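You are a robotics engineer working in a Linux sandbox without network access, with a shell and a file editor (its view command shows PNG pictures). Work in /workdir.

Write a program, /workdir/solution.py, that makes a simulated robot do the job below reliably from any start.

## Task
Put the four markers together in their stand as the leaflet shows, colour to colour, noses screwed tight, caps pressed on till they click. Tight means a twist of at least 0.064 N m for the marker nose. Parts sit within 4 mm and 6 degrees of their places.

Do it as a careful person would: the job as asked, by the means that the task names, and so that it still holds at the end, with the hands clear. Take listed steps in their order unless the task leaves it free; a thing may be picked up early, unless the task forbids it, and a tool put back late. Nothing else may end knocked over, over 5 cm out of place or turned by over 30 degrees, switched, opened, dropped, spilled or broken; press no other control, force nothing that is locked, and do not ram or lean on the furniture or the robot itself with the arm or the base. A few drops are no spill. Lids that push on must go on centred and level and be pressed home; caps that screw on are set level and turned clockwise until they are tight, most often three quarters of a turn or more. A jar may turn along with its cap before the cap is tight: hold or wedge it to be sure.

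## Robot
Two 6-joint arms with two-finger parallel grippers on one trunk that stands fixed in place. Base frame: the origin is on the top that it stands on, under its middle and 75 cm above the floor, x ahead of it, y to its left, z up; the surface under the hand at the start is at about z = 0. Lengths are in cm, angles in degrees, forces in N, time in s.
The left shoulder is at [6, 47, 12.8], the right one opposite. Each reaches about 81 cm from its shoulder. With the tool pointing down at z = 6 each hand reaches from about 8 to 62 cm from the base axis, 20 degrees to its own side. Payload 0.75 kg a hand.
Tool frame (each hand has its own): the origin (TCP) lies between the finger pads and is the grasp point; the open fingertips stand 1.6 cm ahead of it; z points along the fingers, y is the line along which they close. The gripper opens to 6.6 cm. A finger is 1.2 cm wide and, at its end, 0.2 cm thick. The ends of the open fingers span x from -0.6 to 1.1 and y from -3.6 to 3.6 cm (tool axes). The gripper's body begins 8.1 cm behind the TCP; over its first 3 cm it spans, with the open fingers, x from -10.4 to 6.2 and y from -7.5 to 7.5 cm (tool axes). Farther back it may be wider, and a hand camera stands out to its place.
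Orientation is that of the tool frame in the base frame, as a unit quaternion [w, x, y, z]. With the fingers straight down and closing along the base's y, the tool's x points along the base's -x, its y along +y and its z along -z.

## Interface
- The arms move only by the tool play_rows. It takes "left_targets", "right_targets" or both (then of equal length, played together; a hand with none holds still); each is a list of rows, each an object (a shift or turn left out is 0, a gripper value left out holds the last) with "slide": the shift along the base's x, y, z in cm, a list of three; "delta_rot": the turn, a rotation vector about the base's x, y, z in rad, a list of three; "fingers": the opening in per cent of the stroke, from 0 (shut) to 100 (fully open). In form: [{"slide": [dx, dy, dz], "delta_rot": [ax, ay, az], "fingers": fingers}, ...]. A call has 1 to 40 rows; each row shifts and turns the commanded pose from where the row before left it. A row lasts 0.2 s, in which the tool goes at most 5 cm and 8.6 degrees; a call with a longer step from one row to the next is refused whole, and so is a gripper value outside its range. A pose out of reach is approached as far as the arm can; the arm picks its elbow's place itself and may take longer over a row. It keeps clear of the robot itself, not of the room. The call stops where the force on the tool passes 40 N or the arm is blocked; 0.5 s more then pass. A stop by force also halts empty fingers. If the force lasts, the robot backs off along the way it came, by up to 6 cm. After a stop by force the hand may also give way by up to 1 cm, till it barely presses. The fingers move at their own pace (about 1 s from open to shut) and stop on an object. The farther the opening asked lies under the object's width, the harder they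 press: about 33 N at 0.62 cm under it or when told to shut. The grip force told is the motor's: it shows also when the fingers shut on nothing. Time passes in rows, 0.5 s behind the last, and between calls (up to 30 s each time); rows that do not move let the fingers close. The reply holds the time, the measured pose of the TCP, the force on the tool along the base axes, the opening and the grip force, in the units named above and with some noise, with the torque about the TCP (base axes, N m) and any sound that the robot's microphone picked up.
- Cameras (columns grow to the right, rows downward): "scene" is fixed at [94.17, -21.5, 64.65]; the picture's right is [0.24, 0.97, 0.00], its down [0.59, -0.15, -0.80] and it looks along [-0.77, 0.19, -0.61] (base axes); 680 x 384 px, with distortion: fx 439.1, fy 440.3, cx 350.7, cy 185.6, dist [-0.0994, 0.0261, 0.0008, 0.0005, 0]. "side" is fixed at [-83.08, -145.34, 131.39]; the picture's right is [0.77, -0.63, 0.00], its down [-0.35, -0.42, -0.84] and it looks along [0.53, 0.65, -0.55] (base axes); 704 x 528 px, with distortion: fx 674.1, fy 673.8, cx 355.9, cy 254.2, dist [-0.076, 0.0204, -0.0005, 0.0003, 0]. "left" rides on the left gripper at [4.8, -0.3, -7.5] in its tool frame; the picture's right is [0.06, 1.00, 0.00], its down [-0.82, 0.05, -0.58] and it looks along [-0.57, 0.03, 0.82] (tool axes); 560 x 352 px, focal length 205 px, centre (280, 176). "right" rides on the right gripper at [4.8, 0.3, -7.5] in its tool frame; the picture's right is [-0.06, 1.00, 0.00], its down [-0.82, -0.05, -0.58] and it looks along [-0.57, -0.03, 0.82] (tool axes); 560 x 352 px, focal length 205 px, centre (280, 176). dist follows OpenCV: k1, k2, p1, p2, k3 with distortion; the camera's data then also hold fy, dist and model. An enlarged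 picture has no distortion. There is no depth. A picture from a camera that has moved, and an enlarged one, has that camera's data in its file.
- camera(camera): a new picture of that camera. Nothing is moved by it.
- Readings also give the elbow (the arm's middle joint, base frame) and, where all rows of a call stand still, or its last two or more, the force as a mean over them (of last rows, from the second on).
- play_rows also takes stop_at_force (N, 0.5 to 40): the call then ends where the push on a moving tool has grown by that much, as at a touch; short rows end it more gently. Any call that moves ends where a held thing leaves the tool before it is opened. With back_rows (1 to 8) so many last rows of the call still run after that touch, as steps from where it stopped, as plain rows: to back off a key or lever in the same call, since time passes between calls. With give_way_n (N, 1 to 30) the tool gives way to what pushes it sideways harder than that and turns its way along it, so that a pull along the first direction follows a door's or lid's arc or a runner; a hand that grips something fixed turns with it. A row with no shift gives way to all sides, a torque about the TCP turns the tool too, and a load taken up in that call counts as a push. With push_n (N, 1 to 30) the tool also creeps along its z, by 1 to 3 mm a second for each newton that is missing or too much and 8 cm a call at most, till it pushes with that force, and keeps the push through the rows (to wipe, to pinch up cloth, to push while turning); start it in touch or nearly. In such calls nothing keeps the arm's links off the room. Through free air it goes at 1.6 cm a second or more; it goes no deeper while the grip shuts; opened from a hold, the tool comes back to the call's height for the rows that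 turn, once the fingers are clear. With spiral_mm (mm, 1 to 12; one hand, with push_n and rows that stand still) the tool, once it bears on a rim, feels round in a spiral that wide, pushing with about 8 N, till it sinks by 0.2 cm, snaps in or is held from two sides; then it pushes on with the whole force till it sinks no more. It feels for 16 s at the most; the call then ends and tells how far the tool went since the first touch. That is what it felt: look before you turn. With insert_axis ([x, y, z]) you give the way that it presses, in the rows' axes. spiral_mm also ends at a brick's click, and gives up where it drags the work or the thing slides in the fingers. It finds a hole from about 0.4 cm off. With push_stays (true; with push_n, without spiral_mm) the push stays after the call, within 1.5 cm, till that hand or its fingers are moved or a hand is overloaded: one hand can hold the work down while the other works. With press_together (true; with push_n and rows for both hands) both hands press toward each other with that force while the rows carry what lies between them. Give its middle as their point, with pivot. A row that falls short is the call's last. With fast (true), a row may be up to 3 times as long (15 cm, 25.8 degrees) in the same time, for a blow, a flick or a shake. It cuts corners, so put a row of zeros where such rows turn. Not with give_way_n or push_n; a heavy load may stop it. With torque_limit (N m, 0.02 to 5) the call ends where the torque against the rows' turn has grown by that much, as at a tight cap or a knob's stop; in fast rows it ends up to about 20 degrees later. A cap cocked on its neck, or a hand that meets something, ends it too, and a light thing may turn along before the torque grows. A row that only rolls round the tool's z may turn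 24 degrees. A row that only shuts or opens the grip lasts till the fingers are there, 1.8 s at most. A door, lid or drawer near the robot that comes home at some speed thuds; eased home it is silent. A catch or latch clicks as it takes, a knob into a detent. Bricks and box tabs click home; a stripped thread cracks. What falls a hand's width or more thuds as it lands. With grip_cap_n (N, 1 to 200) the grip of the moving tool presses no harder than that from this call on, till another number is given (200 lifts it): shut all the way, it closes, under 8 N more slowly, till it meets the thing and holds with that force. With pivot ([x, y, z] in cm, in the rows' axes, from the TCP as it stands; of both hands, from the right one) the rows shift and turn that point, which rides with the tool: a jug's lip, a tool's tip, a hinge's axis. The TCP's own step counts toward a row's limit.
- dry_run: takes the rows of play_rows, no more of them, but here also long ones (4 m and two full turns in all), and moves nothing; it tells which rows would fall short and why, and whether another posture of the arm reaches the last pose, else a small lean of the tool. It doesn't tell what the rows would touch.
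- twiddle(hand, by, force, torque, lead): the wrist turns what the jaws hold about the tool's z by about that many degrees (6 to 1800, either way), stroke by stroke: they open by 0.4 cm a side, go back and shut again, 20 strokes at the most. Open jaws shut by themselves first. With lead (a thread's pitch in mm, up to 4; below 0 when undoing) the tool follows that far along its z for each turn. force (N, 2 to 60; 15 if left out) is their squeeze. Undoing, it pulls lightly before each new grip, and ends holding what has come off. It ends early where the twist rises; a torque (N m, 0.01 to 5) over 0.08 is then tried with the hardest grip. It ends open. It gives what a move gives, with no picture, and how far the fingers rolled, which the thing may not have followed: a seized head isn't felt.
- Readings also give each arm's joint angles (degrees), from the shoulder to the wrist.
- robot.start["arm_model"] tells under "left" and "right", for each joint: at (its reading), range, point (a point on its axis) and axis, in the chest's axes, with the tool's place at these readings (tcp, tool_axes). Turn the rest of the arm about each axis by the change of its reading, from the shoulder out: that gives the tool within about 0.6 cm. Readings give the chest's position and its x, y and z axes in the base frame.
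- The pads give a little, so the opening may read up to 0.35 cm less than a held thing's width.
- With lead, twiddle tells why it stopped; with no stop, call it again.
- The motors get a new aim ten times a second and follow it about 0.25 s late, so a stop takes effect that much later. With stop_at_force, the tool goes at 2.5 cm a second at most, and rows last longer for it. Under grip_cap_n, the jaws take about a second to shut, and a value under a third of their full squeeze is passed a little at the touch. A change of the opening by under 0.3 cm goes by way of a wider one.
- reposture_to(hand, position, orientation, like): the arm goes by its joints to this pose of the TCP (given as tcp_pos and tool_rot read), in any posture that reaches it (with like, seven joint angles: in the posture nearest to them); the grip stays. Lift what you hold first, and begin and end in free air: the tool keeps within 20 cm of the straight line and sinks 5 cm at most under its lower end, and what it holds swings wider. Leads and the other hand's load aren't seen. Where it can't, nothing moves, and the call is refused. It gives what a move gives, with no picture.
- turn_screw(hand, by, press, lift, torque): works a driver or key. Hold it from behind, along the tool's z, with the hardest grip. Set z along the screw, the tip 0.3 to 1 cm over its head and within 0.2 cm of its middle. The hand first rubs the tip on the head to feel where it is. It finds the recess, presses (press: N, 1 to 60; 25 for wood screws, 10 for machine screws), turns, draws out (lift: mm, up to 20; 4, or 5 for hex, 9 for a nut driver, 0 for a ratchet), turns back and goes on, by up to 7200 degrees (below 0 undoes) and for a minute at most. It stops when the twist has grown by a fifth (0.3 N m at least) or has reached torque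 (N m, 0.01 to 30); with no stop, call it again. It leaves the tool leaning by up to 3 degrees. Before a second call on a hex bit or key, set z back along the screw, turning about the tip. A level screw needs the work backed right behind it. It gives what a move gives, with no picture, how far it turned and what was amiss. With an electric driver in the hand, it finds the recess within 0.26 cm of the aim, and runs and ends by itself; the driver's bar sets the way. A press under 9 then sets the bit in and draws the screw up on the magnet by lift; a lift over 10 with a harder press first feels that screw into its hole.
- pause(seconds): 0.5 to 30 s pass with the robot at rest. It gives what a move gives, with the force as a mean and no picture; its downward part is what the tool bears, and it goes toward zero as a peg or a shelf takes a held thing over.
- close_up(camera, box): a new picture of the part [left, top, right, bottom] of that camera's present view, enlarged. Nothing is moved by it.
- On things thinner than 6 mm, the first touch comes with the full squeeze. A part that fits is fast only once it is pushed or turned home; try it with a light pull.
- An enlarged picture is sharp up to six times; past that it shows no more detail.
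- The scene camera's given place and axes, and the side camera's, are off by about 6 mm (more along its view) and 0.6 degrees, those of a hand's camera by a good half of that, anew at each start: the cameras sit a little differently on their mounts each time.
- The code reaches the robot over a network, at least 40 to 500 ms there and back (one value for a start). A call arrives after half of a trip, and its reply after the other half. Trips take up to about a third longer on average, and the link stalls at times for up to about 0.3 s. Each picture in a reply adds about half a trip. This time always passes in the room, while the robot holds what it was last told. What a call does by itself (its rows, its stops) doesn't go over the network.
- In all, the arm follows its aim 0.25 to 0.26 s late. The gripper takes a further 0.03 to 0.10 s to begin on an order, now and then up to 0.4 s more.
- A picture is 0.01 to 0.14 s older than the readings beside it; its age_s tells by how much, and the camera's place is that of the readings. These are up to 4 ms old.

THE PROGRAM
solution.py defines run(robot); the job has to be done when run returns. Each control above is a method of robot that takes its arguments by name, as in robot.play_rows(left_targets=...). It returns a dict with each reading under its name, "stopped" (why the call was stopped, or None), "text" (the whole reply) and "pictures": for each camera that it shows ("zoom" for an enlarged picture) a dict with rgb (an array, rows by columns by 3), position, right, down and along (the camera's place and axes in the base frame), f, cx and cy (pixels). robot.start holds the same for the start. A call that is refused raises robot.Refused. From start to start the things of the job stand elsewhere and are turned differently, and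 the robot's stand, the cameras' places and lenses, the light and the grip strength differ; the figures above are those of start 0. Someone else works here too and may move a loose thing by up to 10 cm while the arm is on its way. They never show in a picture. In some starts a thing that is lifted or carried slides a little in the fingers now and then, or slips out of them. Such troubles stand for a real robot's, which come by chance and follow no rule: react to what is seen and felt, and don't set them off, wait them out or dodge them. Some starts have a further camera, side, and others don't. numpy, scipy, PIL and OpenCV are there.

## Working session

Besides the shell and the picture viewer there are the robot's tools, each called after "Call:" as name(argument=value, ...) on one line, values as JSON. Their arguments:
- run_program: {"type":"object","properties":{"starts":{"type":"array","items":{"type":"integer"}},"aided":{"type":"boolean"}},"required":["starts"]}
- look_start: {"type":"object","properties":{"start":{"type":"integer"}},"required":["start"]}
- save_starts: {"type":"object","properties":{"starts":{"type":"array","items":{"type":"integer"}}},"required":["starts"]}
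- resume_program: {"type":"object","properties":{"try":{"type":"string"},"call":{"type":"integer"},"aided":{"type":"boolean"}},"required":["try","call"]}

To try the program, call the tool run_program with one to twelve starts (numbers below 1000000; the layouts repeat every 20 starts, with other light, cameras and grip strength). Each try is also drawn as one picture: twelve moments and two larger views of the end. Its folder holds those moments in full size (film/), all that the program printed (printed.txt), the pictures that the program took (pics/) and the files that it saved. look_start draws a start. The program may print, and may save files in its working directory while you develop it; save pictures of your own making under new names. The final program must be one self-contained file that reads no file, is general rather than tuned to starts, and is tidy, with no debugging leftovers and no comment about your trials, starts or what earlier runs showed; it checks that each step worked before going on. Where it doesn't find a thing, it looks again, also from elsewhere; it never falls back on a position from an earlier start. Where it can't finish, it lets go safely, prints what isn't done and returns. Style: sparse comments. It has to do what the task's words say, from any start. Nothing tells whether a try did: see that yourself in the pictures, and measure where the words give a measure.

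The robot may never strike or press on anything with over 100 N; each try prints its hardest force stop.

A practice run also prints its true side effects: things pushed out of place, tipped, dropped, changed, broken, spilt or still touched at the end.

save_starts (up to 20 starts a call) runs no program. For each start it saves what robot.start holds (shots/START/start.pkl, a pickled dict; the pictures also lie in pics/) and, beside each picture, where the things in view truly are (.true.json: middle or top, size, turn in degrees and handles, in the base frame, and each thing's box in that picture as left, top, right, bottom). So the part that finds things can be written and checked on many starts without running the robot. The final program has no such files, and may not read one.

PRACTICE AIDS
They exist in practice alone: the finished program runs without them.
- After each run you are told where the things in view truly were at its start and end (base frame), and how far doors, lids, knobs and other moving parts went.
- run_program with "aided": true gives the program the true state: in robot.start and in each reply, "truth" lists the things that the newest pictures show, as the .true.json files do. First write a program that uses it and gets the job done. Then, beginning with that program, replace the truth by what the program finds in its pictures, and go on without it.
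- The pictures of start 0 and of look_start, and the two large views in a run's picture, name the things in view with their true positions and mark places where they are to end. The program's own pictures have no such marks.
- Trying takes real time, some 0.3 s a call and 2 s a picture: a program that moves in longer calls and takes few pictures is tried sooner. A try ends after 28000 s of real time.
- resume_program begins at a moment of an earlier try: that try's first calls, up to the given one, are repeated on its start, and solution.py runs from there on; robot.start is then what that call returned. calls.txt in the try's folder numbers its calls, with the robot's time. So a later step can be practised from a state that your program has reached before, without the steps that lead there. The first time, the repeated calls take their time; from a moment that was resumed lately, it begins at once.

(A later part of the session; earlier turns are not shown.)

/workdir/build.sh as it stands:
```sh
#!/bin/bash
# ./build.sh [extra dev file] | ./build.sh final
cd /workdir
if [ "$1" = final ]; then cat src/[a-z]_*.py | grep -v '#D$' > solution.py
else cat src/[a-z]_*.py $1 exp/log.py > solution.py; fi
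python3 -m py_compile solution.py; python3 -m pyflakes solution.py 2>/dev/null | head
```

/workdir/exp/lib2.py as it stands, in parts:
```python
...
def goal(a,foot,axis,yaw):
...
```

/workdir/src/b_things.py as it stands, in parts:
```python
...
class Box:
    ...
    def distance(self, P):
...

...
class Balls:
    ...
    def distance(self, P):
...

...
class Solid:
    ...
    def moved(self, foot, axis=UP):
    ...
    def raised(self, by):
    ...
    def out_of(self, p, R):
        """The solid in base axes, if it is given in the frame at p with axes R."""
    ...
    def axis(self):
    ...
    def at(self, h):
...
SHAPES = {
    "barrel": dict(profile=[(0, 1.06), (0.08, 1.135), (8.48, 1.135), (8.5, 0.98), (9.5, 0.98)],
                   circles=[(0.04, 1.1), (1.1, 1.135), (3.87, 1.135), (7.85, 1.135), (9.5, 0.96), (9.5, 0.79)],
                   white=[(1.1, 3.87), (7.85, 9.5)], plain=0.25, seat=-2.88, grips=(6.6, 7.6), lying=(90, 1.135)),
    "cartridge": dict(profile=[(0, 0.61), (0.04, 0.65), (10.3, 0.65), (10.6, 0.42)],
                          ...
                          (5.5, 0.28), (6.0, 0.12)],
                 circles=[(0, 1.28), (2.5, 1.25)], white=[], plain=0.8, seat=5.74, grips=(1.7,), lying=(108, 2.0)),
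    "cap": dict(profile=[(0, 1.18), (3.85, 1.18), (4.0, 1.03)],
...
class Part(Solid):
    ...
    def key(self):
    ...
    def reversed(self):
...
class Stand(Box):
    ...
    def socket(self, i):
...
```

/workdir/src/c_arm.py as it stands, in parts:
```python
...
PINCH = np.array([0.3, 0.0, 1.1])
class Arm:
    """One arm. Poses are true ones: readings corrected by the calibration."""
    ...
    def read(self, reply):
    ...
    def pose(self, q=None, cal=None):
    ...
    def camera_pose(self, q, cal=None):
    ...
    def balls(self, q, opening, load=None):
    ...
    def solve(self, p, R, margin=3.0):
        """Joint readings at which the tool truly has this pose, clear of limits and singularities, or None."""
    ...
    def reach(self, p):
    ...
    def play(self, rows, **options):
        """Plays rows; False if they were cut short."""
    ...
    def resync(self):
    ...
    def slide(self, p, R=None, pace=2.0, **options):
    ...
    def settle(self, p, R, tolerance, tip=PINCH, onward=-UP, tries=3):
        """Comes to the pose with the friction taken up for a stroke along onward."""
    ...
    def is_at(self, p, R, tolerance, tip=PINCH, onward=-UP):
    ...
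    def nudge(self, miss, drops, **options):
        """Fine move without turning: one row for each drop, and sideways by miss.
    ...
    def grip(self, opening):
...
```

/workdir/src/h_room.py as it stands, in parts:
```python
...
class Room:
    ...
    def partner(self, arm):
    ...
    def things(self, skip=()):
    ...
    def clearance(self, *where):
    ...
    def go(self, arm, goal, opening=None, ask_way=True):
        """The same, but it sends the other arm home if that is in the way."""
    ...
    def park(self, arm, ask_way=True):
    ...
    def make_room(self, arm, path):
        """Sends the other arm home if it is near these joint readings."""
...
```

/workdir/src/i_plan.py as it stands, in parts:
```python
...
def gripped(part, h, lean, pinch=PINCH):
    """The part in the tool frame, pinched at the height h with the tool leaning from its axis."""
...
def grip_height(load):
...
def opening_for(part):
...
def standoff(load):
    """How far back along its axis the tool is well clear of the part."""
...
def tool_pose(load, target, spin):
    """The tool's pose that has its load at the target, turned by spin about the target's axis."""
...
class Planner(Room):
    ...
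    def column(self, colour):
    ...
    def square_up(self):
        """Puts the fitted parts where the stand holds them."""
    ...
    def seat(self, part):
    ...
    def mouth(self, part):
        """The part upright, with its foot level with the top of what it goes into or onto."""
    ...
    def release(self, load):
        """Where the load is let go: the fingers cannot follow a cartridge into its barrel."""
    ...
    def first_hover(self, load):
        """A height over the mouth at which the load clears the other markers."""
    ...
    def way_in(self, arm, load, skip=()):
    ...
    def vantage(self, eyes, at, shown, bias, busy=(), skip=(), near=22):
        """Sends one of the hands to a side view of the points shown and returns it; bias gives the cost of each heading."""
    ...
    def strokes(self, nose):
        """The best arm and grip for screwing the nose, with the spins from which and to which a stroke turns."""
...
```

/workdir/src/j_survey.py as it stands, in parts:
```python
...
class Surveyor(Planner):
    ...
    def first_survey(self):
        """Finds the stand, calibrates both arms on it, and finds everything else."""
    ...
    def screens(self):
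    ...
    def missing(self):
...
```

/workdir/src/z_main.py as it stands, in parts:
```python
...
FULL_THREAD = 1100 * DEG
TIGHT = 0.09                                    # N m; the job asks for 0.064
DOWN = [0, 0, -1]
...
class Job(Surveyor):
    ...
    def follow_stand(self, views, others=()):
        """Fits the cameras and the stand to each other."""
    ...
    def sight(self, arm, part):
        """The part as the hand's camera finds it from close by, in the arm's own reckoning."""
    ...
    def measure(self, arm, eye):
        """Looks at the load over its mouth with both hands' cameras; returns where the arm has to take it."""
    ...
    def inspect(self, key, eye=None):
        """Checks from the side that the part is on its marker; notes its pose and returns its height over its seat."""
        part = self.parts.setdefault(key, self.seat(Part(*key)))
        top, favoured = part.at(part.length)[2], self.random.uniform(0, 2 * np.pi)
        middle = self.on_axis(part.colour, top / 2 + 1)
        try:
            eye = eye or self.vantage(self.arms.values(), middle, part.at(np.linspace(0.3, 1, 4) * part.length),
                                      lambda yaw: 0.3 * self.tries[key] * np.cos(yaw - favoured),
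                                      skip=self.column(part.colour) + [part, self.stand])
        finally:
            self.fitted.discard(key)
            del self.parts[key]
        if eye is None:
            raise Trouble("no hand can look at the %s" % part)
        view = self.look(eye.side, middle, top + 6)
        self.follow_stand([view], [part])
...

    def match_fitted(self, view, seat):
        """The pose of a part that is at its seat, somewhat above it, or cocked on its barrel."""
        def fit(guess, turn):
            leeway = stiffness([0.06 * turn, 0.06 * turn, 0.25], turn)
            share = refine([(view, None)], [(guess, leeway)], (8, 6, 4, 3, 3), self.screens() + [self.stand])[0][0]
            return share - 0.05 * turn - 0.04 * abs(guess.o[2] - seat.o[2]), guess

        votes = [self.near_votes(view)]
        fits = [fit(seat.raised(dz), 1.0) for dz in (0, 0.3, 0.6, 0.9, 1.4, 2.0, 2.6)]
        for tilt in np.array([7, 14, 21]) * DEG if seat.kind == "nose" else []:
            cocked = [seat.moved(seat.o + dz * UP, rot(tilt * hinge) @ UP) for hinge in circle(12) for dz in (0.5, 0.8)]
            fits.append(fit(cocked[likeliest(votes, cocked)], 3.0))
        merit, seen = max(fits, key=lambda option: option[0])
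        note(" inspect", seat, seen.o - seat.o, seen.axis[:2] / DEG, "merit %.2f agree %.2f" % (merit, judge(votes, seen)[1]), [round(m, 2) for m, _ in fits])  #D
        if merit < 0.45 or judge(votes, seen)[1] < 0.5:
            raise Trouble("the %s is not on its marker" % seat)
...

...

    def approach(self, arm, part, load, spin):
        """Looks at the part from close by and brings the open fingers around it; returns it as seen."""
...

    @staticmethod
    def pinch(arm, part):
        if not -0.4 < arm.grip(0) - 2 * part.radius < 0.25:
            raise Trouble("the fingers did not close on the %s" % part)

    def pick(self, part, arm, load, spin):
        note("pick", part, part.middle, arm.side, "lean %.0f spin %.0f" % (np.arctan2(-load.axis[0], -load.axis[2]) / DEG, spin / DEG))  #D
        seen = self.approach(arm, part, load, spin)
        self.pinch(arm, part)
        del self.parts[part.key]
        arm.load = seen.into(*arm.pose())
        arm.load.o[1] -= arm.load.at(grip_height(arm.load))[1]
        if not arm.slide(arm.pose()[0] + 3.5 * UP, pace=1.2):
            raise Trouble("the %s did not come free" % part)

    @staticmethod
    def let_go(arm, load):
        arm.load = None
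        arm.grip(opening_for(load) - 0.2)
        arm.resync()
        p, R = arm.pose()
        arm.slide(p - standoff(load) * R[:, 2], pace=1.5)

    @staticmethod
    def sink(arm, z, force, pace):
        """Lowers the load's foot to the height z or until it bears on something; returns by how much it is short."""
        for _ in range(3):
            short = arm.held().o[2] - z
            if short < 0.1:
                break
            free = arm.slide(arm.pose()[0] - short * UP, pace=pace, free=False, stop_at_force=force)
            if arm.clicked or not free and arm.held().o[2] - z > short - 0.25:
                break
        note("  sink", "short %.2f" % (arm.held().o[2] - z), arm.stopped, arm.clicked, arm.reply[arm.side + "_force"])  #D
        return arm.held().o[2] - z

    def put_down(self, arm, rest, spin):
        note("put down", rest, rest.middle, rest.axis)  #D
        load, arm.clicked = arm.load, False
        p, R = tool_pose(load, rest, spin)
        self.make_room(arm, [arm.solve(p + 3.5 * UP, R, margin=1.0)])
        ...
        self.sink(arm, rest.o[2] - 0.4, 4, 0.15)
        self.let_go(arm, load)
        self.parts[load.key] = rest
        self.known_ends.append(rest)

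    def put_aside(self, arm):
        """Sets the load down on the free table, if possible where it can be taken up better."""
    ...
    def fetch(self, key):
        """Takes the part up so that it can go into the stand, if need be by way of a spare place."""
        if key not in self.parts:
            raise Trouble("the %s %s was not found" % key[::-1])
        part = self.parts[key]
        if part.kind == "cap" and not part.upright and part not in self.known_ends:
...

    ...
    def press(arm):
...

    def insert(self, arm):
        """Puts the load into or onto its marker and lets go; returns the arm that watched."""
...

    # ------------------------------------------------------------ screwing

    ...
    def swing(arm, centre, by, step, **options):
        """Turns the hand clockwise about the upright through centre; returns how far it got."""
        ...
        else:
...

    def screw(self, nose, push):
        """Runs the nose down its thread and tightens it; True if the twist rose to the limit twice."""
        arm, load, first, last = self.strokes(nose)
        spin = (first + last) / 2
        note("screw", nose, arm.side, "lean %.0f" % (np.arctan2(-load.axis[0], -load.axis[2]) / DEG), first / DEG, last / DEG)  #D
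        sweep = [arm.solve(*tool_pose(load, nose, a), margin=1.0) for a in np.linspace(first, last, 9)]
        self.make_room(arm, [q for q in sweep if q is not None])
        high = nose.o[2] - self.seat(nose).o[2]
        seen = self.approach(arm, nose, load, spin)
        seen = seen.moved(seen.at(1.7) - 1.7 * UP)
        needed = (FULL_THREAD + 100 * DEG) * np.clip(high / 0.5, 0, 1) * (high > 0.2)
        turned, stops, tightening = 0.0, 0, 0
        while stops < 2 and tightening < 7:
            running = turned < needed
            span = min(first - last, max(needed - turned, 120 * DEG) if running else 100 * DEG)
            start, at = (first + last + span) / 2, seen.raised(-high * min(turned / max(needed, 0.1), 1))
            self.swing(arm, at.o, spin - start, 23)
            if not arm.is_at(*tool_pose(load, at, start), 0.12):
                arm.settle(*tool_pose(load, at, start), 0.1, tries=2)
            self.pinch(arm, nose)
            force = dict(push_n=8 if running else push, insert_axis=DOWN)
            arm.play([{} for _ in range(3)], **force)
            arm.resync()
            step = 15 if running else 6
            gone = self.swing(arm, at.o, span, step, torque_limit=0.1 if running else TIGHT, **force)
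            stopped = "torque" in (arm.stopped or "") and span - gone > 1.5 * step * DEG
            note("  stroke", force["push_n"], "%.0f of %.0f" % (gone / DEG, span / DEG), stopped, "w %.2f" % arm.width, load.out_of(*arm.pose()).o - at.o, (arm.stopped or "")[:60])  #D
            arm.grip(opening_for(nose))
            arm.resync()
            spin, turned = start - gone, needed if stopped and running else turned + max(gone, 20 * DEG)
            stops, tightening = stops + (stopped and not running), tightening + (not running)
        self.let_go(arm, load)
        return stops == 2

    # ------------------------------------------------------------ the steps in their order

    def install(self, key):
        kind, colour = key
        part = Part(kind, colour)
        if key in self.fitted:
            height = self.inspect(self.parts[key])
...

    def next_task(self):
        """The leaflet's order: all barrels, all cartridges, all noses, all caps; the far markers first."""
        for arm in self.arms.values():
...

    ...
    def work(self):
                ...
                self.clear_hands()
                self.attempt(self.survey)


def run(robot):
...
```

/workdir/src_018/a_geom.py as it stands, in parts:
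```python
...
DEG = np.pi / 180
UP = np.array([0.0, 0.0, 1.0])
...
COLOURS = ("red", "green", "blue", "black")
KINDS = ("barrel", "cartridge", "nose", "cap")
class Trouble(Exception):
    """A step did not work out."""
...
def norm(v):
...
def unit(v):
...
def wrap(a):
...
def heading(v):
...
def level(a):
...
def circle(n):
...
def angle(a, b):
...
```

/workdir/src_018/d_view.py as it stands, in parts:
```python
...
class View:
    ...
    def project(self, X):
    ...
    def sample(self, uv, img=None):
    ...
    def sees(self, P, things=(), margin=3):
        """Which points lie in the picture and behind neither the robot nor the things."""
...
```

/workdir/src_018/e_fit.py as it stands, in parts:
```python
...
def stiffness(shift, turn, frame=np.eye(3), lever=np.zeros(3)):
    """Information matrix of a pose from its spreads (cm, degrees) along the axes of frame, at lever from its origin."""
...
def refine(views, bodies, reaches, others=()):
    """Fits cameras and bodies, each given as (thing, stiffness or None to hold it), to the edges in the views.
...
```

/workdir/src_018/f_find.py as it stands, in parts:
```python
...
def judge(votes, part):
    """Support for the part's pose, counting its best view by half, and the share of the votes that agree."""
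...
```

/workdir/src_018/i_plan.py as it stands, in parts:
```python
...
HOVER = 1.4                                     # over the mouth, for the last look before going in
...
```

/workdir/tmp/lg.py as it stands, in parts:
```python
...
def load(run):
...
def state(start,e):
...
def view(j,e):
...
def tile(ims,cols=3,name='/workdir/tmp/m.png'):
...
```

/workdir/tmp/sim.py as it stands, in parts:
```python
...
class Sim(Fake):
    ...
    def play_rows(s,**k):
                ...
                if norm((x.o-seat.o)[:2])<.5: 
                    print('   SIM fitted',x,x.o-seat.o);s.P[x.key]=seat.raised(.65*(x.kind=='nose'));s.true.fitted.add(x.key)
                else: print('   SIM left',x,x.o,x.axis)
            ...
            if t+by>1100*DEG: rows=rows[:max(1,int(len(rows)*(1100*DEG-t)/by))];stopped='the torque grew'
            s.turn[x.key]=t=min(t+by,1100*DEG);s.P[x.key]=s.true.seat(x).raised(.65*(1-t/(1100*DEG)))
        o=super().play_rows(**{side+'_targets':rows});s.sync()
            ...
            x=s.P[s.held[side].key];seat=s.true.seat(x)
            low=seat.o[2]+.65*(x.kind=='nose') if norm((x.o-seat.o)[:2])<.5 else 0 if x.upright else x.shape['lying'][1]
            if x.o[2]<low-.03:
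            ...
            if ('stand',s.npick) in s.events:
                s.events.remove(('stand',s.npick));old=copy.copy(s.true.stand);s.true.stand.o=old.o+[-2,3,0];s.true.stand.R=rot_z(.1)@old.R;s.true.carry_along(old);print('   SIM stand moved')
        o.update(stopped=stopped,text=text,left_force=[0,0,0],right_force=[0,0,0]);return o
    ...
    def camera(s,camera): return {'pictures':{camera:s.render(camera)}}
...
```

```bash
cd /workdir && python3 - <<'EOF'
def sub(f, a, b):
    s=open(f).read(); assert s.count(a)==1,(f,a,s.count(a)); open(f,'w').write(s.replace(a,b))
B='src/b_things.py'
sub(B,'[(0, 1.06), (0.08, 1.135), (8.48, 1.135), (8.5, 0.98), (9.5, 0.98)]','[(0, 1.05), (0.08, 1.12), (7.9, 1.12), (7.92, 1.15), (8.6, 1.15), (8.62, 0.98), (9.5, 0.98)]')
sub(B,'[(0.04, 1.1), (1.1, 1.135), (3.87, 1.135), (7.85, 1.135), (9.5, 0.96), (9.5, 0.79)]','[(0.04, 1.1), (1.17, 1.12), (3.94, 1.12), (7.92, 1.15), (9.5, 0.98), (9.5, 0.79)]')
sub(B,'white=[(1.1, 3.87), (7.85, 9.5)], plain=0.25, seat=-2.88,','white=[(1.17, 3.94), (7.92, 9.5)], plain=0.25, seat=-2.95,')
sub(B,'seat=5.74,','seat=5.72,')
EOF
cd tmp && cat > e4.py <<'EOF'
from lg import *
import re,dev; dev.note=lambda *a:0
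D=[]
for r in ('18:200','18:202','18:205','18:207'):
    start,log=load(r);L=open('/workdir/runs/%03d_start%s/notes.txt'%(18,r.split(':')[1])).read().split('\n');cur=None;n=0
    for l in L:
        m=re.search(r' p(\d+) insert (\w+) (\w+)',l)
        if m: cur=(m[3],m[2]);n=0
        m=re.search(r' p(\d+)   align',l)
        if not(m and cur[0]=='barrel'): continue
        I=[int(m[1])-1,int(m[1])];j=state(start,log[I[0]]);V=[view(j,log[i]) for i in I]
        for v,i in zip(V,I): v.C,v.R,parts,st=log[i]['fit']
        j.stand=Stand(*st);b=Part(*parts[0]);sh=b.shape;b.shape=dict(sh,circles=sh['circles'][2:4]);b.o=b.o-.07*UP
        refine([(v,None) for v in V],[(b,stiffness([.06,.06,.1],1))],(5,3,3),[j.stand]);b.shape=sh
        D.append((V[1],b))
def prof(name,pts,vals):
    out=[]
    for x in vals:
        G=[]
        for v,b in D:
            P,T=pts(b,v,x);P=P@b.R.T+b.o
            keep=v.sees(P)
            if keep.sum()<3: continue
            P,T=P[keep],T[keep];uv=v.project(P);n=unit(v.project(P+1e-3*T)-uv)[:,::-1]*[1,-1]
            G.append(np.sqrt(np.abs(v.sample(uv+.5*n)-v.sample(uv-.5*n)).mean(-1)).mean())
        out.append(np.mean(G))
    print(name,len(G),' '.join('%.2f:%.2f'%x for x in zip(vals,out)))
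def arc(h,r,far=False,half=60):
    def f(b,v,x):
        a=heading(v.C-b.o)+np.pi*far+np.linspace(-half,half,15)*DEG;o=np.c_[np.cos(a),np.sin(a),0*a]
        return (x if r is None else r)*o+(x if h is None else h)*UP,np.cross(UP,o)
    return f
def sides(h0,h1):
    def f(b,v,x):
        a=heading(v.C-b.o);c=np.arccos(x/norm((v.C-b.o)[:2]));P=np.array([x*level(a+s*c)+h*UP for s in(-1,1) for h in np.linspace(h0,h1,6)]);return P,np.tile(UP,(12,1))
    return f
prof('foot',arc(None,1.1),np.arange(-.15,.35,.04));prof('1.1',arc(None,1.12),np.arange(.95,1.4,.04))
prof('r low',sides(.3,1),np.arange(1.0,1.24,.02));prof('r white',sides(1.5,3.5),np.arange(1.0,1.24,.02));prof('r body',sides(4.2,6),np.arange(1.0,1.24,.02))
EOF
timeout 300 python3 e4.py; sed -i 's/, \[round(m, 2) for m, _ in fits\])  #D/)  #D/' ../src/z_main.py; timeout 280 python3 e1.py 18:200 18:205 18:207 | grep barrel
```

```text
foot 37 -0.15:2.09 -0.11:2.62 -0.07:3.17 -0.03:3.95 0.01:4.36 0.05:3.78 0.09:2.62 0.13:1.93 0.17:1.54 0.21:1.08 0.25:0.88 0.29:0.77 0.33:0.76
1.1 37 0.95:1.04 0.99:1.38 1.03:2.46 1.07:4.23 1.11:5.00 1.15:3.90 1.19:2.12 1.23:1.25 1.27:0.90 1.31:0.77 1.35:0.74 1.39:0.71
r low 37 1.00:2.00 1.02:2.41 1.04:2.88 1.06:3.50 1.08:4.11 1.10:4.62 1.12:4.89 1.14:4.75 1.16:4.09 1.18:3.23 1.20:2.42 1.22:1.81
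r white 37 1.00:1.07 1.02:1.27 1.04:1.64 1.06:2.03 1.08:2.42 1.10:2.78 1.12:3.16 1.14:3.47 1.16:3.38 1.18:2.97 1.20:2.44 1.22:1.89
r body 25 1.00:2.11 1.02:2.36 1.04:2.91 1.06:3.54 1.08:4.15 1.10:4.61 1.12:4.87 1.14:4.82 1.16:4.38 1.18:3.66 1.20:2.81 1.22:2.13
18:200 25 green barrel [-0.02 0.05 -0.06] [1.19 0.22] merit 0.82 agree 0.88 
18:200 31 blue barrel [ 0.01 0.01 -0.07] [1.31 0.39] merit 0.78 agree 0.89 
18:200 37 red barrel [-0.03 -0.01 -0.05] [-0.55 0.55] merit 0.87 agree 0.93 FALSE  inspect black barrel [-0.05 -0.03  0.13] [-1.33  1.26] merit 0.50 agree 0.75
18:200 43 black barrel [ 0.02 0. -0.03] [-1.01 0.59] merit 0.81 agree 0.89 
18:205 25 black barrel [-0. 0.01 -0.03] [0.68 0.34] merit 0.78 agree 0.86 
18:205 31 red barrel [ 0.05 0.01 -0.1 ] [1.49 0.4 ] merit 0.76 agree 0.88 
18:205 37 blue barrel [ 0.01 0.02 -0.06] [1.57 0.09] merit 0.76 agree 0.90 
18:205 45 green barrel [-0.01 0.02 -0.05] [1.47 0.77] merit 0.79 agree 0.87 
18:207 33 green barrel [-0.01 0.05 -0.05] [-0.14 0.17] merit 0.85 agree 0.85 
18:207 39 blue barrel [-0.01 -0.02 -0.03] [1.02 0.64] merit 0.81 agree 0.93 
18:207 45 red barrel [-0.03 0.04 -0.06] [1.86 0.6 ] merit 0.83 agree 0.89 
18:207 51 black barrel [-0.02 -0.03 -0.04] [1.42 0.3 ] merit 0.77 agree 0.91 
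```

```bash
cd /workdir && python3 - <<'EOF'
def sub(f, a, b):
    s=open(f).read(); assert s.count(a)==1,(f,a,s.count(a)); open(f,'w').write(s.replace(a,b))
B='src/b_things.py'
sub(B,'[(0.04, 1.1), (1.17, 1.12), (3.94','[(0.02, 1.1), (1.11, 1.12), (3.94')
sub(B,'white=[(1.17, 3.94)','white=[(1.11, 3.94)')
Z='src/z_main.py'
sub(Z,'''        def fit(guess, turn):
            leeway = stiffness([0.06 * turn, 0.06 * turn, 0.25], turn)
            share = refine([(view, None)], [(guess, leeway)], (8, 6, 4, 3, 3), self.screens() + [self.stand])[0][0]
            return share - 0.05 * turn - 0.04 * abs(guess.o[2] - seat.o[2]), guess
''','''        def fit(guess, shift, turn):
            leeway = stiffness([shift, shift, 0.25], turn)
            share = refine([(view, None)], [(guess, leeway)], (8, 6, 4, 3, 3), self.screens() + [self.stand])[0][0]
            return share - 0.04 * turn - 0.04 * abs(guess.o[2] - seat.o[2]), guess
''')
sub(Z,'fit(seat.raised(dz), 1.0) for','fit(seat.raised(dz), 0.07, 0.4) for')
sub(Z,'cocked)], 3.0))','cocked)], 0.18, 3.0))')
sub(Z,'if merit < 0.45 or judge(votes, seen)[1] < 0.5:','if merit < 0.6 or seat.kind != "cartridge" and judge(votes, seen)[1] < 0.5:')
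sub(Z,'''            eye = eye or self.vantage(self.arms.values(), middle, part.at(''','''            eye = eye or self.vantage(self.arms.values(), part.at(part.length - 2), part.at(''')
EOF
cd tmp && cat > e5.py <<'EOF'
from lg import *
import re,dev
def note(*a): OUT.append(' '.join(map(str,a)))
dev.note=note;A=[];B=[]
for r in ('18:200','18:202','18:205','18:207'):
    start,log=load(r);L=open('/workdir/runs/%03d_start%s/notes.txt'%(18,r.split(':')[1])).read().split('\n');cur=None;n=0
    for l in L:
        m=re.search(r' p(\d+) insert (\w+) (\w+)',l)
        if m: cur=(m[3],m[2]);n=0
        m=re.search(r' p(\d+)   align',l);m2=re.search(r' p(\d+)  inspect (\w+) cartridge',l)
        if not((m and cur[0]=='cartridge' and n==0) or m2): continue
        n+=1;i=int((m or m2)[1]);j=state(start,log[i]);v=view(j,log[i]);OUT=[];j.fitted.discard(cur);j.parts.pop(cur,None);j.square_up();j.follow_stand([v])
        try: j.match_fitted(v,j.seat(Part(*cur)))
        except Trouble: pass
        (A if m else B).append(re.search(r'(\S+)\] \[.*merit (\S+)',OUT[-1].replace(' ]',']')).groups())
print('absent',A);print('present',B)
EOF
timeout 300 python3 e5.py;  timeout 280 python3 e1.py 18:200 18:202 18:205 18:207 | awk '{m=$(NF-2); if (m<0.72 || /FALSE/) print}'
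```

```text
absent [('0.83', '0.31'), ('0.04', '0.44'), ('-0.42', '0.29'), ('-0.38', '0.36'), ('0.13', '0.44'), ('0.7', '0.51'), ('0.59', '0.26'), ('0.45', '0.29'), ('0.36', '0.37'), ('0.84', '0.43'), ('-0.37', '0.36'), ('1.18', '0.24'), ('0.21', '0.42'), ('-0.41', '0.47'), ('0.39', '0.43'), ('0.37', '0.51'), ('-0.39', '0.36'), ('0.35', '0.41'), ('0.85', '0.48')]
present [('-0.07', '0.79'), ('-0.03', '0.92'), ('-0.01', '0.77'), ('0.02', '0.94'), ('-0.02', '0.90'), ('-0.02', '0.96'), ('0.02', '0.94'), ('0.03', '0.88'), ('-0.04', '0.83'), ('-0.03', '0.88'), ('-0.01', '0.88'), ('0.05', '0.72'), ('0.07', '0.90'), ('0.05', '0.98'), ('-0.02', '0.96'), ('0.09', '0.90')]
18:200 37 red barrel [-0.06 0.02 -0.05] [-0.25 0.26] merit 0.90 agree 0.92 FALSE  inspect red cartridge [-0.04 -0.04  0.49] [-0.31 -0.27] merit 0.63 agree 0.02
18:205 25 black barrel [ 0.02 0.02 -0.02] [0.31 0.11] merit 0.80 agree 0.86 FALSE  inspect black cartridge [ 0.   -0.    0.33] [-0.02 -0.02] merit 0.61 agree 0.00
18:205 45 green barrel [-0.02 0.01 0.02] [ 0.12 -0.02] merit 0.78 agree 0.87 FALSE  inspect green cartridge [-0.01  0.02 -0.16] [-0.06  0.12] merit 0.61 agree 0.00
```

```bash
cd /workdir && python3 - <<'EOF'
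def sub(f, a, b):
    s=open(f).read(); assert s.count(a)==1,(f,a,s.count(a)); open(f,'w').write(s.replace(a,b))
def between(f,a,b,new):
    s=open(f).read(); i=s.index(a); j=s.index(b,i); open(f,'w').write(s[:i]+new+s[j:])
Z='src/z_main.py'
sub(Z,'if merit < 0.6 or','if merit < 0.62 or')
between(Z,'    def approach(self','    @staticmethod\n    def pinch','''    def approach(self, arm, part, load, spin, opening=None):
        """Looks at the part from close by and brings the open fingers around it; returns it as seen."""
        p, R = tool_pose(load, part, spin)
        back = standoff(load)
        path = [arm.solve(p + away, R, margin=1.0) for away in (-back * R[:, 2], 0, 3.5 * UP)]
        self.make_room(arm, [q for q in path if q is not None])
        self.go(arm, path[0], opening or opening_for(part))
        seen = self.sight(arm, part)
        p, R = tool_pose(load, seen if not part.upright else seen.moved(seen.at(grip_height(load)) - grip_height(load) * UP), spin)
        arm.settle(p - (back - 1.8) * R[:, 2], R, 0.1, onward=R[:, 2])
        for _ in range(3):
            if not arm.slide(p, R, pace=0.8, rest=1) or arm.is_at(p, R, 0.22, onward=R[:, 2]):
                break
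        note(" at grip", (arm.pose()[0] - p) @ R)  #D
        if arm.stopped or not arm.is_at(p, R, 0.45, onward=R[:, 2]):
            raise Trouble("the fingers did not get around the %s" % part)
        return seen

''')
between(Z,'    @staticmethod\n    def enter','    @staticmethod\n    def press','''    @staticmethod
    def enter(arm, goal, tolerance):
        """Steers the load's foot down through the goal, or until it bears on something; returns how deep it got."""
        for attempt in range(6):
            miss = goal - arm.held().o
            for _ in range(5):
                if miss[2] < -0.42:
                    arm.nudge(0.8 * miss, [min(0.35, -miss[2] - 0.2)])
                    miss = goal - arm.held().o
            note("   over", miss * 10)  #D
            if norm(miss[:2]) < tolerance + 0.01 * attempt or attempt == 5:
                break
            arm.nudge(0.8 * miss, [-(1.7 + miss[2]) / 2] * 2 + [0.35] * 2)
        depth = miss[2]
        for _ in range(3):
            free = arm.nudge(np.zeros(3), [0.12] * max(int((0.65 - depth) / 0.12), 2), stop_at_force=4)
            depth = goal[2] - arm.held().o[2]
            note("   enter", (goal - arm.held().o) * 10, arm.stopped, arm.reply[arm.side + "_force"])  #D
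            if depth > (0.25 if free else -0.12):
                break
        return depth

    def drive_home(self, arm, eye, aim, depth):
        """Takes the load from its mouth down to where it is let go; False if it bears on the rim or sticks."""
        load = arm.load
        z = aim.o[2] + self.release(load).o[2] - self.mouth(load).o[2]
        if load.kind == "nose":
            arm.play([{} for _ in range(3)], push_n=4, insert_axis=DOWN)
            arm.resync()
            return self.measure(arm, eye).o[2] - arm.held().o[2] > 0.09
        if depth < 0.25:
            return False
        if load.kind != "cap":
            return self.sink(arm, z - 0.05, 6, 0.4) < 0.55
        if self.sink(arm, z - 0.2, 5, 0.15) > 1.2:
            return False
        self.press(arm)
        return True

''')
between(Z,'    def insert(self','    # ------------------------------------------------------------ screwing','''    def post_eye(self, eye, aim, spin, busy, used):
        """Sends the free hand to watch the mouth from across the holder's view, and not from the headings used."""
        def bias(yaw):
            return 4 * np.cos(yaw - spin) ** 2 + sum(3 * max(1 - abs(wrap(yaw - old)) / (45 * DEG), 0) for old in used)

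        shown = (aim.at(np.array([-1, 0.1, HOVER + 0.3]))[:, None] + 1.2 * circle(4)).reshape(-1, 3)
        if not self.vantage([eye], aim.o, shown, bias, busy, self.column(aim.colour) + [self.stand]):
            raise Trouble("the %s hand cannot watch the %s go in" % (eye.side, aim))
        used.append(heading(aim.o - eye.camera_pose(eye.q)[0]))

    def insert(self, arm):
        """Puts the load into or onto its marker and lets go; returns the arm that watched."""
        way = self.way_in(arm, arm.load)
        if way is None:
            self.put_aside(arm)
            return self.insert(self.fetch(self.known_ends[-1].key))
        spin, eye, aim, gap = way[1], self.partner(arm), self.mouth(arm.load), self.first_hover(arm.load)
        note("insert", aim, aim.o, "spin %.0f" % (spin / DEG))  #D
        busy = [arm.solve(*tool_pose(arm.load, at, spin), margin=1.0) for at in (aim.raised(gap), aim, self.release(arm.load))]
        busy, used, bumps = [q for q in busy if q is not None], [], 0
        self.make_room(arm, busy)
        self.go(arm, busy[0])
        arm.clicked = False
        for _ in range(11):
            if bumps // 2 == len(used):
                self.post_eye(eye, aim, spin, busy, used)
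            arm.settle(*tool_pose(arm.load, aim.raised(gap), spin), 0.15 if gap == HOVER else 0.5, tip=arm.load.o)
            low, gap, aim = gap == HOVER, HOVER, self.measure(arm, eye)
            held = arm.held()
            if not low or angle(held.axis, aim.axis) > (2 + bumps / 2) * DEG or norm((held.o - aim.o)[:2]) > 0.4:
                continue
            feel = 0.07 * (bumps > 2) * level(2.2 * bumps)
            if self.drive_home(arm, eye, aim, self.enter(arm, aim.o + feel, 0.12 if held.kind == "cap" else 0.05)):
                self.let_go(arm, arm.load)
                return eye
            arm.slide(arm.pose()[0] + UP * (aim.o[2] + HOVER + 0.5 - arm.held().o[2]), pace=1.0)
            bumps += 1
            if held.kind == "cap" and bumps == 2:
                arm.load = arm.load.reversed()
                raise Trouble("the %s is the wrong way up" % held)
        raise Trouble("the %s does not go in" % arm.load)

''')
between(Z,'    def screw(self','    def next_task','''    def screw(self, nose, push):
        """Runs the nose down its thread and tightens it; True if the twist rose to the limit twice."""
        opening, high = 5.6 if nose.askew else None, nose.o[2] - self.seat(nose).o[2]
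        arm, load, first, last = self.strokes(nose.moved(nose.o))
        spin = (first + last) / 2
        note("screw", nose, arm.side, "lean %.0f" % (np.arctan2(-load.axis[0], -load.axis[2]) / DEG), first / DEG, last / DEG)  #D
        sweep = [arm.solve(*tool_pose(load, nose.moved(nose.o), a), margin=1.0) for a in np.linspace(first, last, 9)]
        self.make_room(arm, [q for q in sweep if q is not None])
        seen = self.approach(arm, nose, load, spin, opening)
        if nose.askew:
            self.pinch(arm, nose)
            arm.grip(opening_for(nose))
        needed = FULL_THREAD + 100 * DEG if high > 0.2 else 0
        turned, stops, tightening = 0.0, 0, 0
        while stops < 2 and tightening < 8:
            running = turned < needed
            span = min(first - last, max(needed - turned, 120 * DEG) if running else 80 * DEG)
            start, at = (first + last + span) / 2, seen.raised(-high * min(turned / FULL_THREAD, 1))
            self.swing(arm, at.o, spin - start, 23)
            if not arm.is_at(*tool_pose(load, at, start), 0.12):
                arm.settle(*tool_pose(load, at, start), 0.1, tries=2)
            self.pinch(arm, nose)
            force = dict(push_n=8 if running else push, insert_axis=DOWN)
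            arm.play([{} for _ in range(3)], **force)
            arm.resync()
            step = 15 if running else 6
            gone = self.swing(arm, at.o, span, step, torque_limit=0.1 if running else TIGHT, **force)
            stopped = "torque" in (arm.stopped or "") and span - gone > 1.5 * step * DEG
            stopped &= load.out_of(*arm.pose()).o[2] > at.o[2] - 1.3
            note("  stroke", force["push_n"], "%.0f of %.0f" % (gone / DEG, span / DEG), stopped, "w %.2f" % arm.width, load.out_of(*arm.pose()).o - at.o, (arm.stopped or "")[:60])  #D
            arm.grip(opening_for(nose))
            arm.resync()
            spin, turned = start - gone, needed if stopped and running else turned + max(gone, 20 * DEG)
            stops, tightening = stops + (stopped and not running), tightening + (not running)
        self.let_go(arm, load)
        return stops == 2

    # ------------------------------------------------------------ the steps in their order

    def press_again(self, cap):
        grips = self.grips(cap, self.column(cap.colour))
        if not grips:
            raise Trouble("no hand can press the %s" % cap)
        _, arm, load, spin = grips[0]
        self.pinch(arm, self.approach(arm, cap, load, spin))
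        arm.clicked = False
        self.press(arm)
        self.let_go(arm, load)
        return arm.clicked

    def install(self, key):
        part, clicked = Part(*key), False
        if key in self.fitted or key in self.missing():
            height = self.inspect(key)
        else:
            holder = [arm for arm in self.arms.values() if arm.load and arm.load.key == key]
            eye = self.insert(holder[0] if holder else self.fetch(key))
            height, clicked = self.inspect(key, eye), self.partner(eye).clicked
        if part.kind == "nose":
            tight = self.screw(self.parts[key], 16 + 2 * min(self.tries[key], 2))
            height = self.inspect(key)
            if not tight:
                raise Trouble("the %s is not tight" % part)
        if part.kind == "cap" and (height > 0.25 or not clicked):
            self.press_again(self.parts[key])
            height = self.inspect(key)
        if height > 0.3:
            raise Trouble("the %s stands %.1f cm too high" % (part, height))
        self.done.add(key)

''')
sub(Z,'''        self.let_go(arm, load)
        return arm.clicked
''','''        self.let_go(arm, load)
''')
sub(Z,'''        if key not in self.parts:
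            raise Trouble("the %s %s was not found" % key[::-1])
''','')
sub(Z,'''                self.attempt(self.survey)
''','''                if key not in self.missing() or not self.attempt(self.inspect, key):
                    self.attempt(self.survey, (), key)
''')
EOF
sed -i 's/s.true.carry_along(old)/s.true.square_up()/' tmp/sim.py; sed -i 's/seat.raised(.65\*(x.kind==/seat.raised(.6*(x.kind==/; s/raised(.65\*(1-t/raised(.6*(1-t/; s/low=seat.o\[2\]+.65/low=seat.o[2]+.6/' tmp/sim.py; ./build.sh; timeout 560 python3 tmp/sim.py 100 slip:6 stand:10 | tail -40; grep TROUBLE tmp/notes.txt
```

```text
   SIM fitted green barrel [-0.01 -0.02  0.  ]
   SIM fitted blue barrel [-0.02 -0.02 -0.  ]
   SIM fitted red barrel [-0.02 -0.03  0.  ]
   SIM fitted black barrel [0.01 0.01 0.  ]
   SIM fitted green cartridge [-0.04  0.    1.78]
   SIM slip blue cartridge [14.    0.    0.65]
blue cartridge: the blue cartridge slipped out of the fingers
   SIM fitted blue cartridge [-0.05  0.18  2.71]
   SIM fitted red cartridge [-0.01  0.    1.55]
   SIM fitted black cartridge [ 0.   -0.01  1.43]
   SIM stand moved
green nose: the stand is not where it was
   SIM fitted green nose [-0.01  0.02  0.6 ]
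   SIM fitted blue nose [-0.03  0.02  0.6 ]
   SIM fitted red nose [-0.03 -0.03  0.6 ]
   SIM fitted black nose [0.04 0.   0.6 ]
   SIM fitted green cap [ 0.02 -0.01 -0.  ]
green cap: the green cap is not on its marker
   SIM fitted blue cap [-0.06 -0.03  0.  ]
   SIM fitted red cap [-0.05 -0.03  0.  ]
red cap: the red cap is not on its marker
   SIM fitted black cap [-0.03 -0.04  0.  ]
all four markers are assembled
clock 1228 cpu 190 real 168 pics 166
 254.2 #165 p50 TROUBLE the blue cartridge slipped out of the fingers
 271.6 #174 p51 TROUBLE the blue cartridge is not on its marker
 440.0 #283 p85 TROUBLE the stand is not where it was
1015.2 #629 p139 TROUBLE the green cap is not on its marker
1131.6 #700 p155 TROUBLE the red cap is not on its marker
```

```bash
cd /workdir && grep "inspect.* cap" tmp/notes.txt | cut -c1-160; sed -n '/def work/,$p' src/z_main.py
```

```text
1015.2 #629 p139  inspect green cap [-0.02  0.03 -0.04] [-0.09  0.08] merit 0.61 agree 1.00
1033.0 #638 p140  inspect green cap [ 0.02 -0.05 -0.03] [ 0.08 -0.11] merit 0.63 agree 1.00
1034.2 #640 p141  inspect green cap [ 0.02 -0.05 -0.03] [ 0.11 -0.11] merit 0.64 agree 1.00
1056.4 #652 p143  inspect green cap [ 0.   -0.03  0.03] [ 0.05 -0.16] merit 0.64 agree 1.00
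1094.6 #676 p149  inspect blue cap [-0.01  0.03  0.06] [-0.01  0.03] merit 0.63 agree 1.00
1131.6 #700 p155  inspect red cap [-0.01  0.02  0.01] [0.01 0.13] merit 0.62 agree 1.00
1149.2 #709 p156  inspect red cap [ 0.    0.04 -0.05] [-0.06  0.05] merit 0.65 agree 1.00
1153.0 #711 p157  inspect red cap [ 0.01 -0.07  0.03] [ 0.02 -0.09] merit 0.63 agree 1.00
1175.2 #724 p159  inspect red cap [ 0.    0.02 -0.07] [0.08 0.07] merit 0.65 agree 1.00
1214.0 #748 p165  inspect black cap [ 0.01 -0.04  0.01] [ 0.06 -0.16] merit 0.62 agree 0.99
    def work(self):
        self.first_survey()
        while key := self.next_task():
            if not self.attempt(self.install, key):
                print("%s %s: %s" % (key[1], key[0], self.trouble))
                self.tries[key] += 1
                self.clear_hands()
                if key not in self.missing() or not self.attempt(self.inspect, key):
                    self.attempt(self.survey, (), key)


def run(robot):
    job = Job(robot)
    watch(job)  #D
    if not job.attempt(job.work):
        print("stopped:", job.trouble)
    job.clear_hands()
    left = ["%s %s" % key[::-1] for key in job.tries if key not in job.done]
    print("not done: " + ", ".join(left) if left else "all four markers are assembled")
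```

```bash
cd /workdir && python3 - <<'EOF'
def sub(f, a, b):
    s=open(f).read(); assert s.count(a)==1,(f,a,s.count(a)); open(f,'w').write(s.replace(a,b))
Z='src/z_main.py'
sub(Z,'''        if merit < 0.62 or seat.kind != "cartridge" and judge(votes, seen)[1] < 0.5:
''','''        shows_colour = judge(votes, seen)[1] > 0.5
        if not (merit > 0.62 if seat.kind == "cartridge" else merit > 0.55 and shows_colour):
''')
EOF
cat > exp/t19.py <<'EOF'


def _twist_test(self):
    self.first_survey()
    colour = min(COLOURS, key=lambda c: abs(max(a.reach(self.socket(c)) for a in self.arms.values()) - 45))
    for kind in KINDS[:3]:
        self.install((kind, colour))
    barrel, nose = self.parts['barrel', colour], self.parts['nose', colour]
    def rel(tag):
        T = self.robot.camera(camera='scene').get('truth') or []
        near = lambda n: [t for t in T if t['name'] == n and norm(np.subtract(t['centre'], nose.o)[:2]) < 2]
        b, n = near('marker barrel'), near('marker nose')
        note('REL', tag, b and n and '%.1f  barrel %.1f z %.2f' % ((b[0]['yaw'] - n[0]['yaw']) % 360, b[0]['yaw'], n[0]['centre'][2]))
    rel('after screw')
    best = -9, None
    for H in self.arms.values():
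        S = self.partner(H)
        sl = gripped(nose, 1.7, 0, PINCH - [0.15, 0, 0])
        SS = []
        for spin in np.arange(0, 360, 15) * DEG:
            qs = [S.solve(*tool_pose(sl, nose.raised(dz), spin + d * DEG)) for d, dz in ((-30, 0), (0, 0), (30, 0), (0, 7.5))]
            if all(q is not None for q in qs) and np.abs(qs[0] - qs[2]).max() < 1.5:
                SS.append((spin, Balls(np.vstack([S.balls(q, 4.1) for q in qs]))))
        for lean, h, spin in itertools.product((70, 77, 84), (5.6, 6.3), np.arange(0, 360, 15) * DEG):
            hl = gripped(barrel, h, lean * DEG)
            p, R = tool_pose(hl, barrel, spin)
            qs = [H.solve(p, R), H.solve(p - standoff(hl) * R[:, 2], R)]
            if any(q is None for q in qs): continue
            room = self.clearance(H, qs, 3.8, self.things(self.column(colour))).min()
            B = H.balls(qs[0], 2.3)
            for s2, body in SS:
                gap = min(room * 1.5, (body.distance(B[:, :3]) - B[:, 3]).min())
                if gap > best[0]: best = gap, (H, hl, spin, S, sl, s2, lean)
    H, hl, spin, S, sl, s2, lean = best[1]
    note('pair', best[0], H.side, lean, spin / DEG, s2 / DEG)
    if best[0] < 0.3: return
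    self.park(S)
    self.pinch(H, self.approach(H, barrel, hl, spin))
    Arm.body = lambda a, q=None: Balls(a.balls(a.q if q is None else q, a.width, a.load))
    self.make_room = lambda *a: None
    def sight_fitted(view, key):
        try: return Job.sight_fitted(self, view, key)
        except Trouble: return self.parts[key]
    self.sight_fitted = sight_fitted
    seen = self.approach(S, nose, sl, s2)
    rel('held')
    for sign, limits in ((-1, (.03, .045, .06, .075, .09, .11, .13)), (1, (.02, .02, .03, .045, .064, .08, .1, .12)), (-1, (.064, .08, .1, .12, .14, .17)), (1, (.03, .03, .064, .1, .15, .2))):
        for L in limits:
            self.swing(S, seen.o, -sign * 15 * DEG, 10)
            self.pinch(S, nose)
            S.resync()
            gone = self.swing(S, seen.o, sign * 40 * DEG, 1.2, torque_limit=L)
            stop, tq = S.stopped, S.reply[S.side + '_ft_torque']
            S.grip(opening_for(nose)); S.resync()
            self.swing(S, seen.o, sign * 15 * DEG - gone, 10)
            rel('sign %d limit %.3f gone %.1f stop %s tq %s' % (sign, L, gone / DEG, bool(stop), tq))
            if sign < 0 and not stop: break
    self.let_go(S, sl); self.park(S); self.let_go(H, hl)
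Job.work = _twist_test
EOF
./build.sh exp/t19.py; cd tmp; cat > sim2.py <<'EOF'
from sim import *
exec(compile(open('/workdir/exp/t19.py').read(),'t19','exec'),dev.__dict__)
os.chdir('/workdir/tmp');s=Sim(int(sys.argv[1]));dev.run(s)
EOF
timeout 250 python3 sim2.py 100 | tail -3; grep "pair\|TROUBLE\|Error" notes.txt; timeout 250 python3 sim2.py 103 | tail -3; grep "pair\|TROUBLE\|Error" notes.txt
```

```text
stopped: the fingers did not close on the blue barrel
not done: red barrel, green barrel, black barrel, red cartridge, green cartridge, black cartridge, red nose, green nose, black nose, red cap, green cap, blue cap, black cap
clock 294 cpu 53 real 48 pics 44
 268.6 #169 p42 pair 1.6693128227312415 right 84 150.0 165.0
 281.6 #175 p43 TROUBLE the fingers did not close on the blue barrel
stopped: the fingers did not close on the black barrel
not done: red barrel, green barrel, blue barrel, red cartridge, green cartridge, blue cartridge, red nose, green nose, blue nose, red cap, green cap, blue cap, black cap
clock 288 cpu 58 real 52 pics 44
 262.0 #170 p42 pair 1.712100359855083 left 84 225.0 195.0
 274.8 #176 p43 TROUBLE the fingers did not close on the black barrel
```

Call:
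run_program(starts=[220,223], aided=true)

```text
start 220: the program ran to its end; ended at 624 s after 333 calls; force stops 0; side effects: none; picture: runs/019_start220/film.png
truly, at the start (base frame, cm): marker stand middle [27.9, 2.9, 1.9], turned -94.0 degrees; marker barrel middle [36.9, 29.0, 5.6], turned -90.0 degrees; ink cartridge middle [31.1, 22.0, 6.1], turned -90.0 degrees; marker barrel middle [25.3, 29.0, 5.6], turned -90.0 degrees; ink cartridge middle [42.7, 22.0, 6.1], turned -90.0 degrees; marker barrel middle [42.7, 29.0, 5.6], turned -90.0 degrees; ink cartridge middle [25.3, 22.0, 6.1], turned -90.0 degrees; marker barrel middle [31.1, 29.0, 5.6], turned -90.0 degrees; ink cartridge middle [36.9, 22.0, 6.1], turned -90.0 degrees; marker nose middle [20.1, -22.7, 3.0], turned -129.0 degrees; nib cap middle [18.1, -8.6, 2.0], turned -71.0 degrees; marker nose middle [19.5, 8.6, 3.0], turned 70.0 degrees; nib cap middle [41.3, -35.6, 2.0], turned -1.0 degrees; marker nose middle [46.6, -9.1, 3.0], turned -130.0 degrees; nib cap middle [14.2, -26.1, 2.0], turned -147.0 degrees; marker nose middle [29.4, -20.0, 3.8], turned -81.0 degrees
truly, at the end (base frame, cm): marker stand middle [27.9, 2.9, 1.9], turned -94.0 degrees; marker barrel middle [36.9, 29.0, 5.6], turned -90.0 degrees; ink cartridge middle [31.1, 22.0, 6.1], turned -90.0 degrees; marker barrel middle [25.3, 29.0, 5.6], turned -90.0 degrees; ink cartridge middle [42.7, 22.0, 6.1], turned -90.0 degrees; marker barrel middle [28.3, -0.4, 5.5], turned -177.0 degrees; ink cartridge middle [28.2, -0.4, 6.4], turned -13.0 degrees; marker barrel middle [31.1, 29.0, 5.6], turned -90.0 degrees; ink cartridge middle [36.9, 22.0, 6.1], turned -90.0 degrees; marker nose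 middle [20.1, -22.7, 3.0], turned -129.0 degrees; nib cap middle [18.1, -8.6, 2.0], turned -71.0 degrees; marker nose middle [19.5, 8.6, 3.0], turned 70.0 degrees; nib cap middle [41.3, -35.6, 2.0], turned -1.0 degrees; marker nose middle [28.3, -0.4, 12.4], turned 67.0 degrees; nib cap middle [14.2, -26.1, 2.0], turned -147.0 degrees; marker nose middle [29.4, -20.0, 3.8], turned -81.0 degrees
not done: red barrel, green barrel, black barrel, red cartridge, green cartridge, black cartridge, red nose, green nose, black nose, red cap, green cap, blue cap, black cap
clock 624 cpu 57 real 1053 pics 67

start 223: the program ran to its end; ended at 256 s after 135 calls; force stops 0; side effects: none; picture: runs/019_start223/film.png
truly, at the start (base frame, cm): marker stand middle [24.0, 5.8, 1.9], turned 144.0 degrees; marker barrel middle [41.9, 34.0, 5.6], turned -90.0 degrees; ink cartridge middle [36.1, 27.0, 6.1], turned -90.0 degrees; marker barrel middle [30.3, 34.0, 5.6], turned -90.0 degrees; ink cartridge middle [47.7, 27.0, 6.1], turned -90.0 degrees; marker barrel middle [47.7, 34.0, 5.6], turned -90.0 degrees; ink cartridge middle [30.3, 27.0, 6.1], turned -90.0 degrees; marker barrel middle [36.1, 34.0, 5.6], turned -90.0 degrees; ink cartridge middle [41.9, 27.0, 6.1], turned -90.0 degrees; marker nose middle [34.6, -34.8, 3.0], turned -121.0 degrees; nib cap middle [42.7, 1.7, 2.0], turned -142.0 degrees; marker nose middle [45.1, -6.7, 3.0], turned 167.0 degrees; nib cap middle [25.0, -6.0, 1.1], turned -98.0 degrees; marker nose middle [21.7, -19.7, 3.0], turned -130.0 degrees; nib cap middle [48.2, -0.6, 2.0], turned 63.0 degrees; marker nose middle [58.5, -21.2, 3.0], turned -82.0 degrees
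truly, at the end (base frame, cm): marker stand middle [24.0, 5.8, 1.9], turned 144.0 degrees; marker barrel middle [31.7, -0.5, 5.5], turned 124.0 degrees; ink cartridge middle [31.6, -0.5, 6.4], turned -118.0 degrees; marker barrel middle [30.3, 34.0, 5.6], turned -90.0 degrees; ink cartridge middle [47.7, 27.0, 6.1], turned -90.0 degrees; marker barrel middle [47.7, 34.0, 5.6], turned -90.0 degrees; ink cartridge middle [30.3, 27.0, 6.1], turned -90.0 degrees; marker barrel middle [36.1, 34.0, 5.6], turned -90.0 degrees; ink cartridge middle [41.9, 27.0, 6.1], turned -90.0 degrees; marker nose middle [31.7, -0.5, 13.0], turned -180.0 degrees; nib cap middle [42.7, 1.7, 2.0], turned -142.0 degrees; marker nose middle [45.1, -6.7, 3.0], turned 167.0 degrees; nib cap middle [25.0, -6.0, 1.1], turned -98.0 degrees; marker nose middle [21.7, -19.7, 3.0], turned -130.0 degrees; nib cap middle [48.2, -0.6, 2.0], turned 63.0 degrees; marker nose middle [58.5, -21.2, 3.0], turned -82.0 degrees
stopped: no free way for the right arm
not done: red barrel, green barrel, blue barrel, red cartridge, green cartridge, blue cartridge, red nose, green nose, blue nose, black nose, red cap, green cap, blue cap, black cap
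clock 256 cpu 66 real 407 pics 40
```

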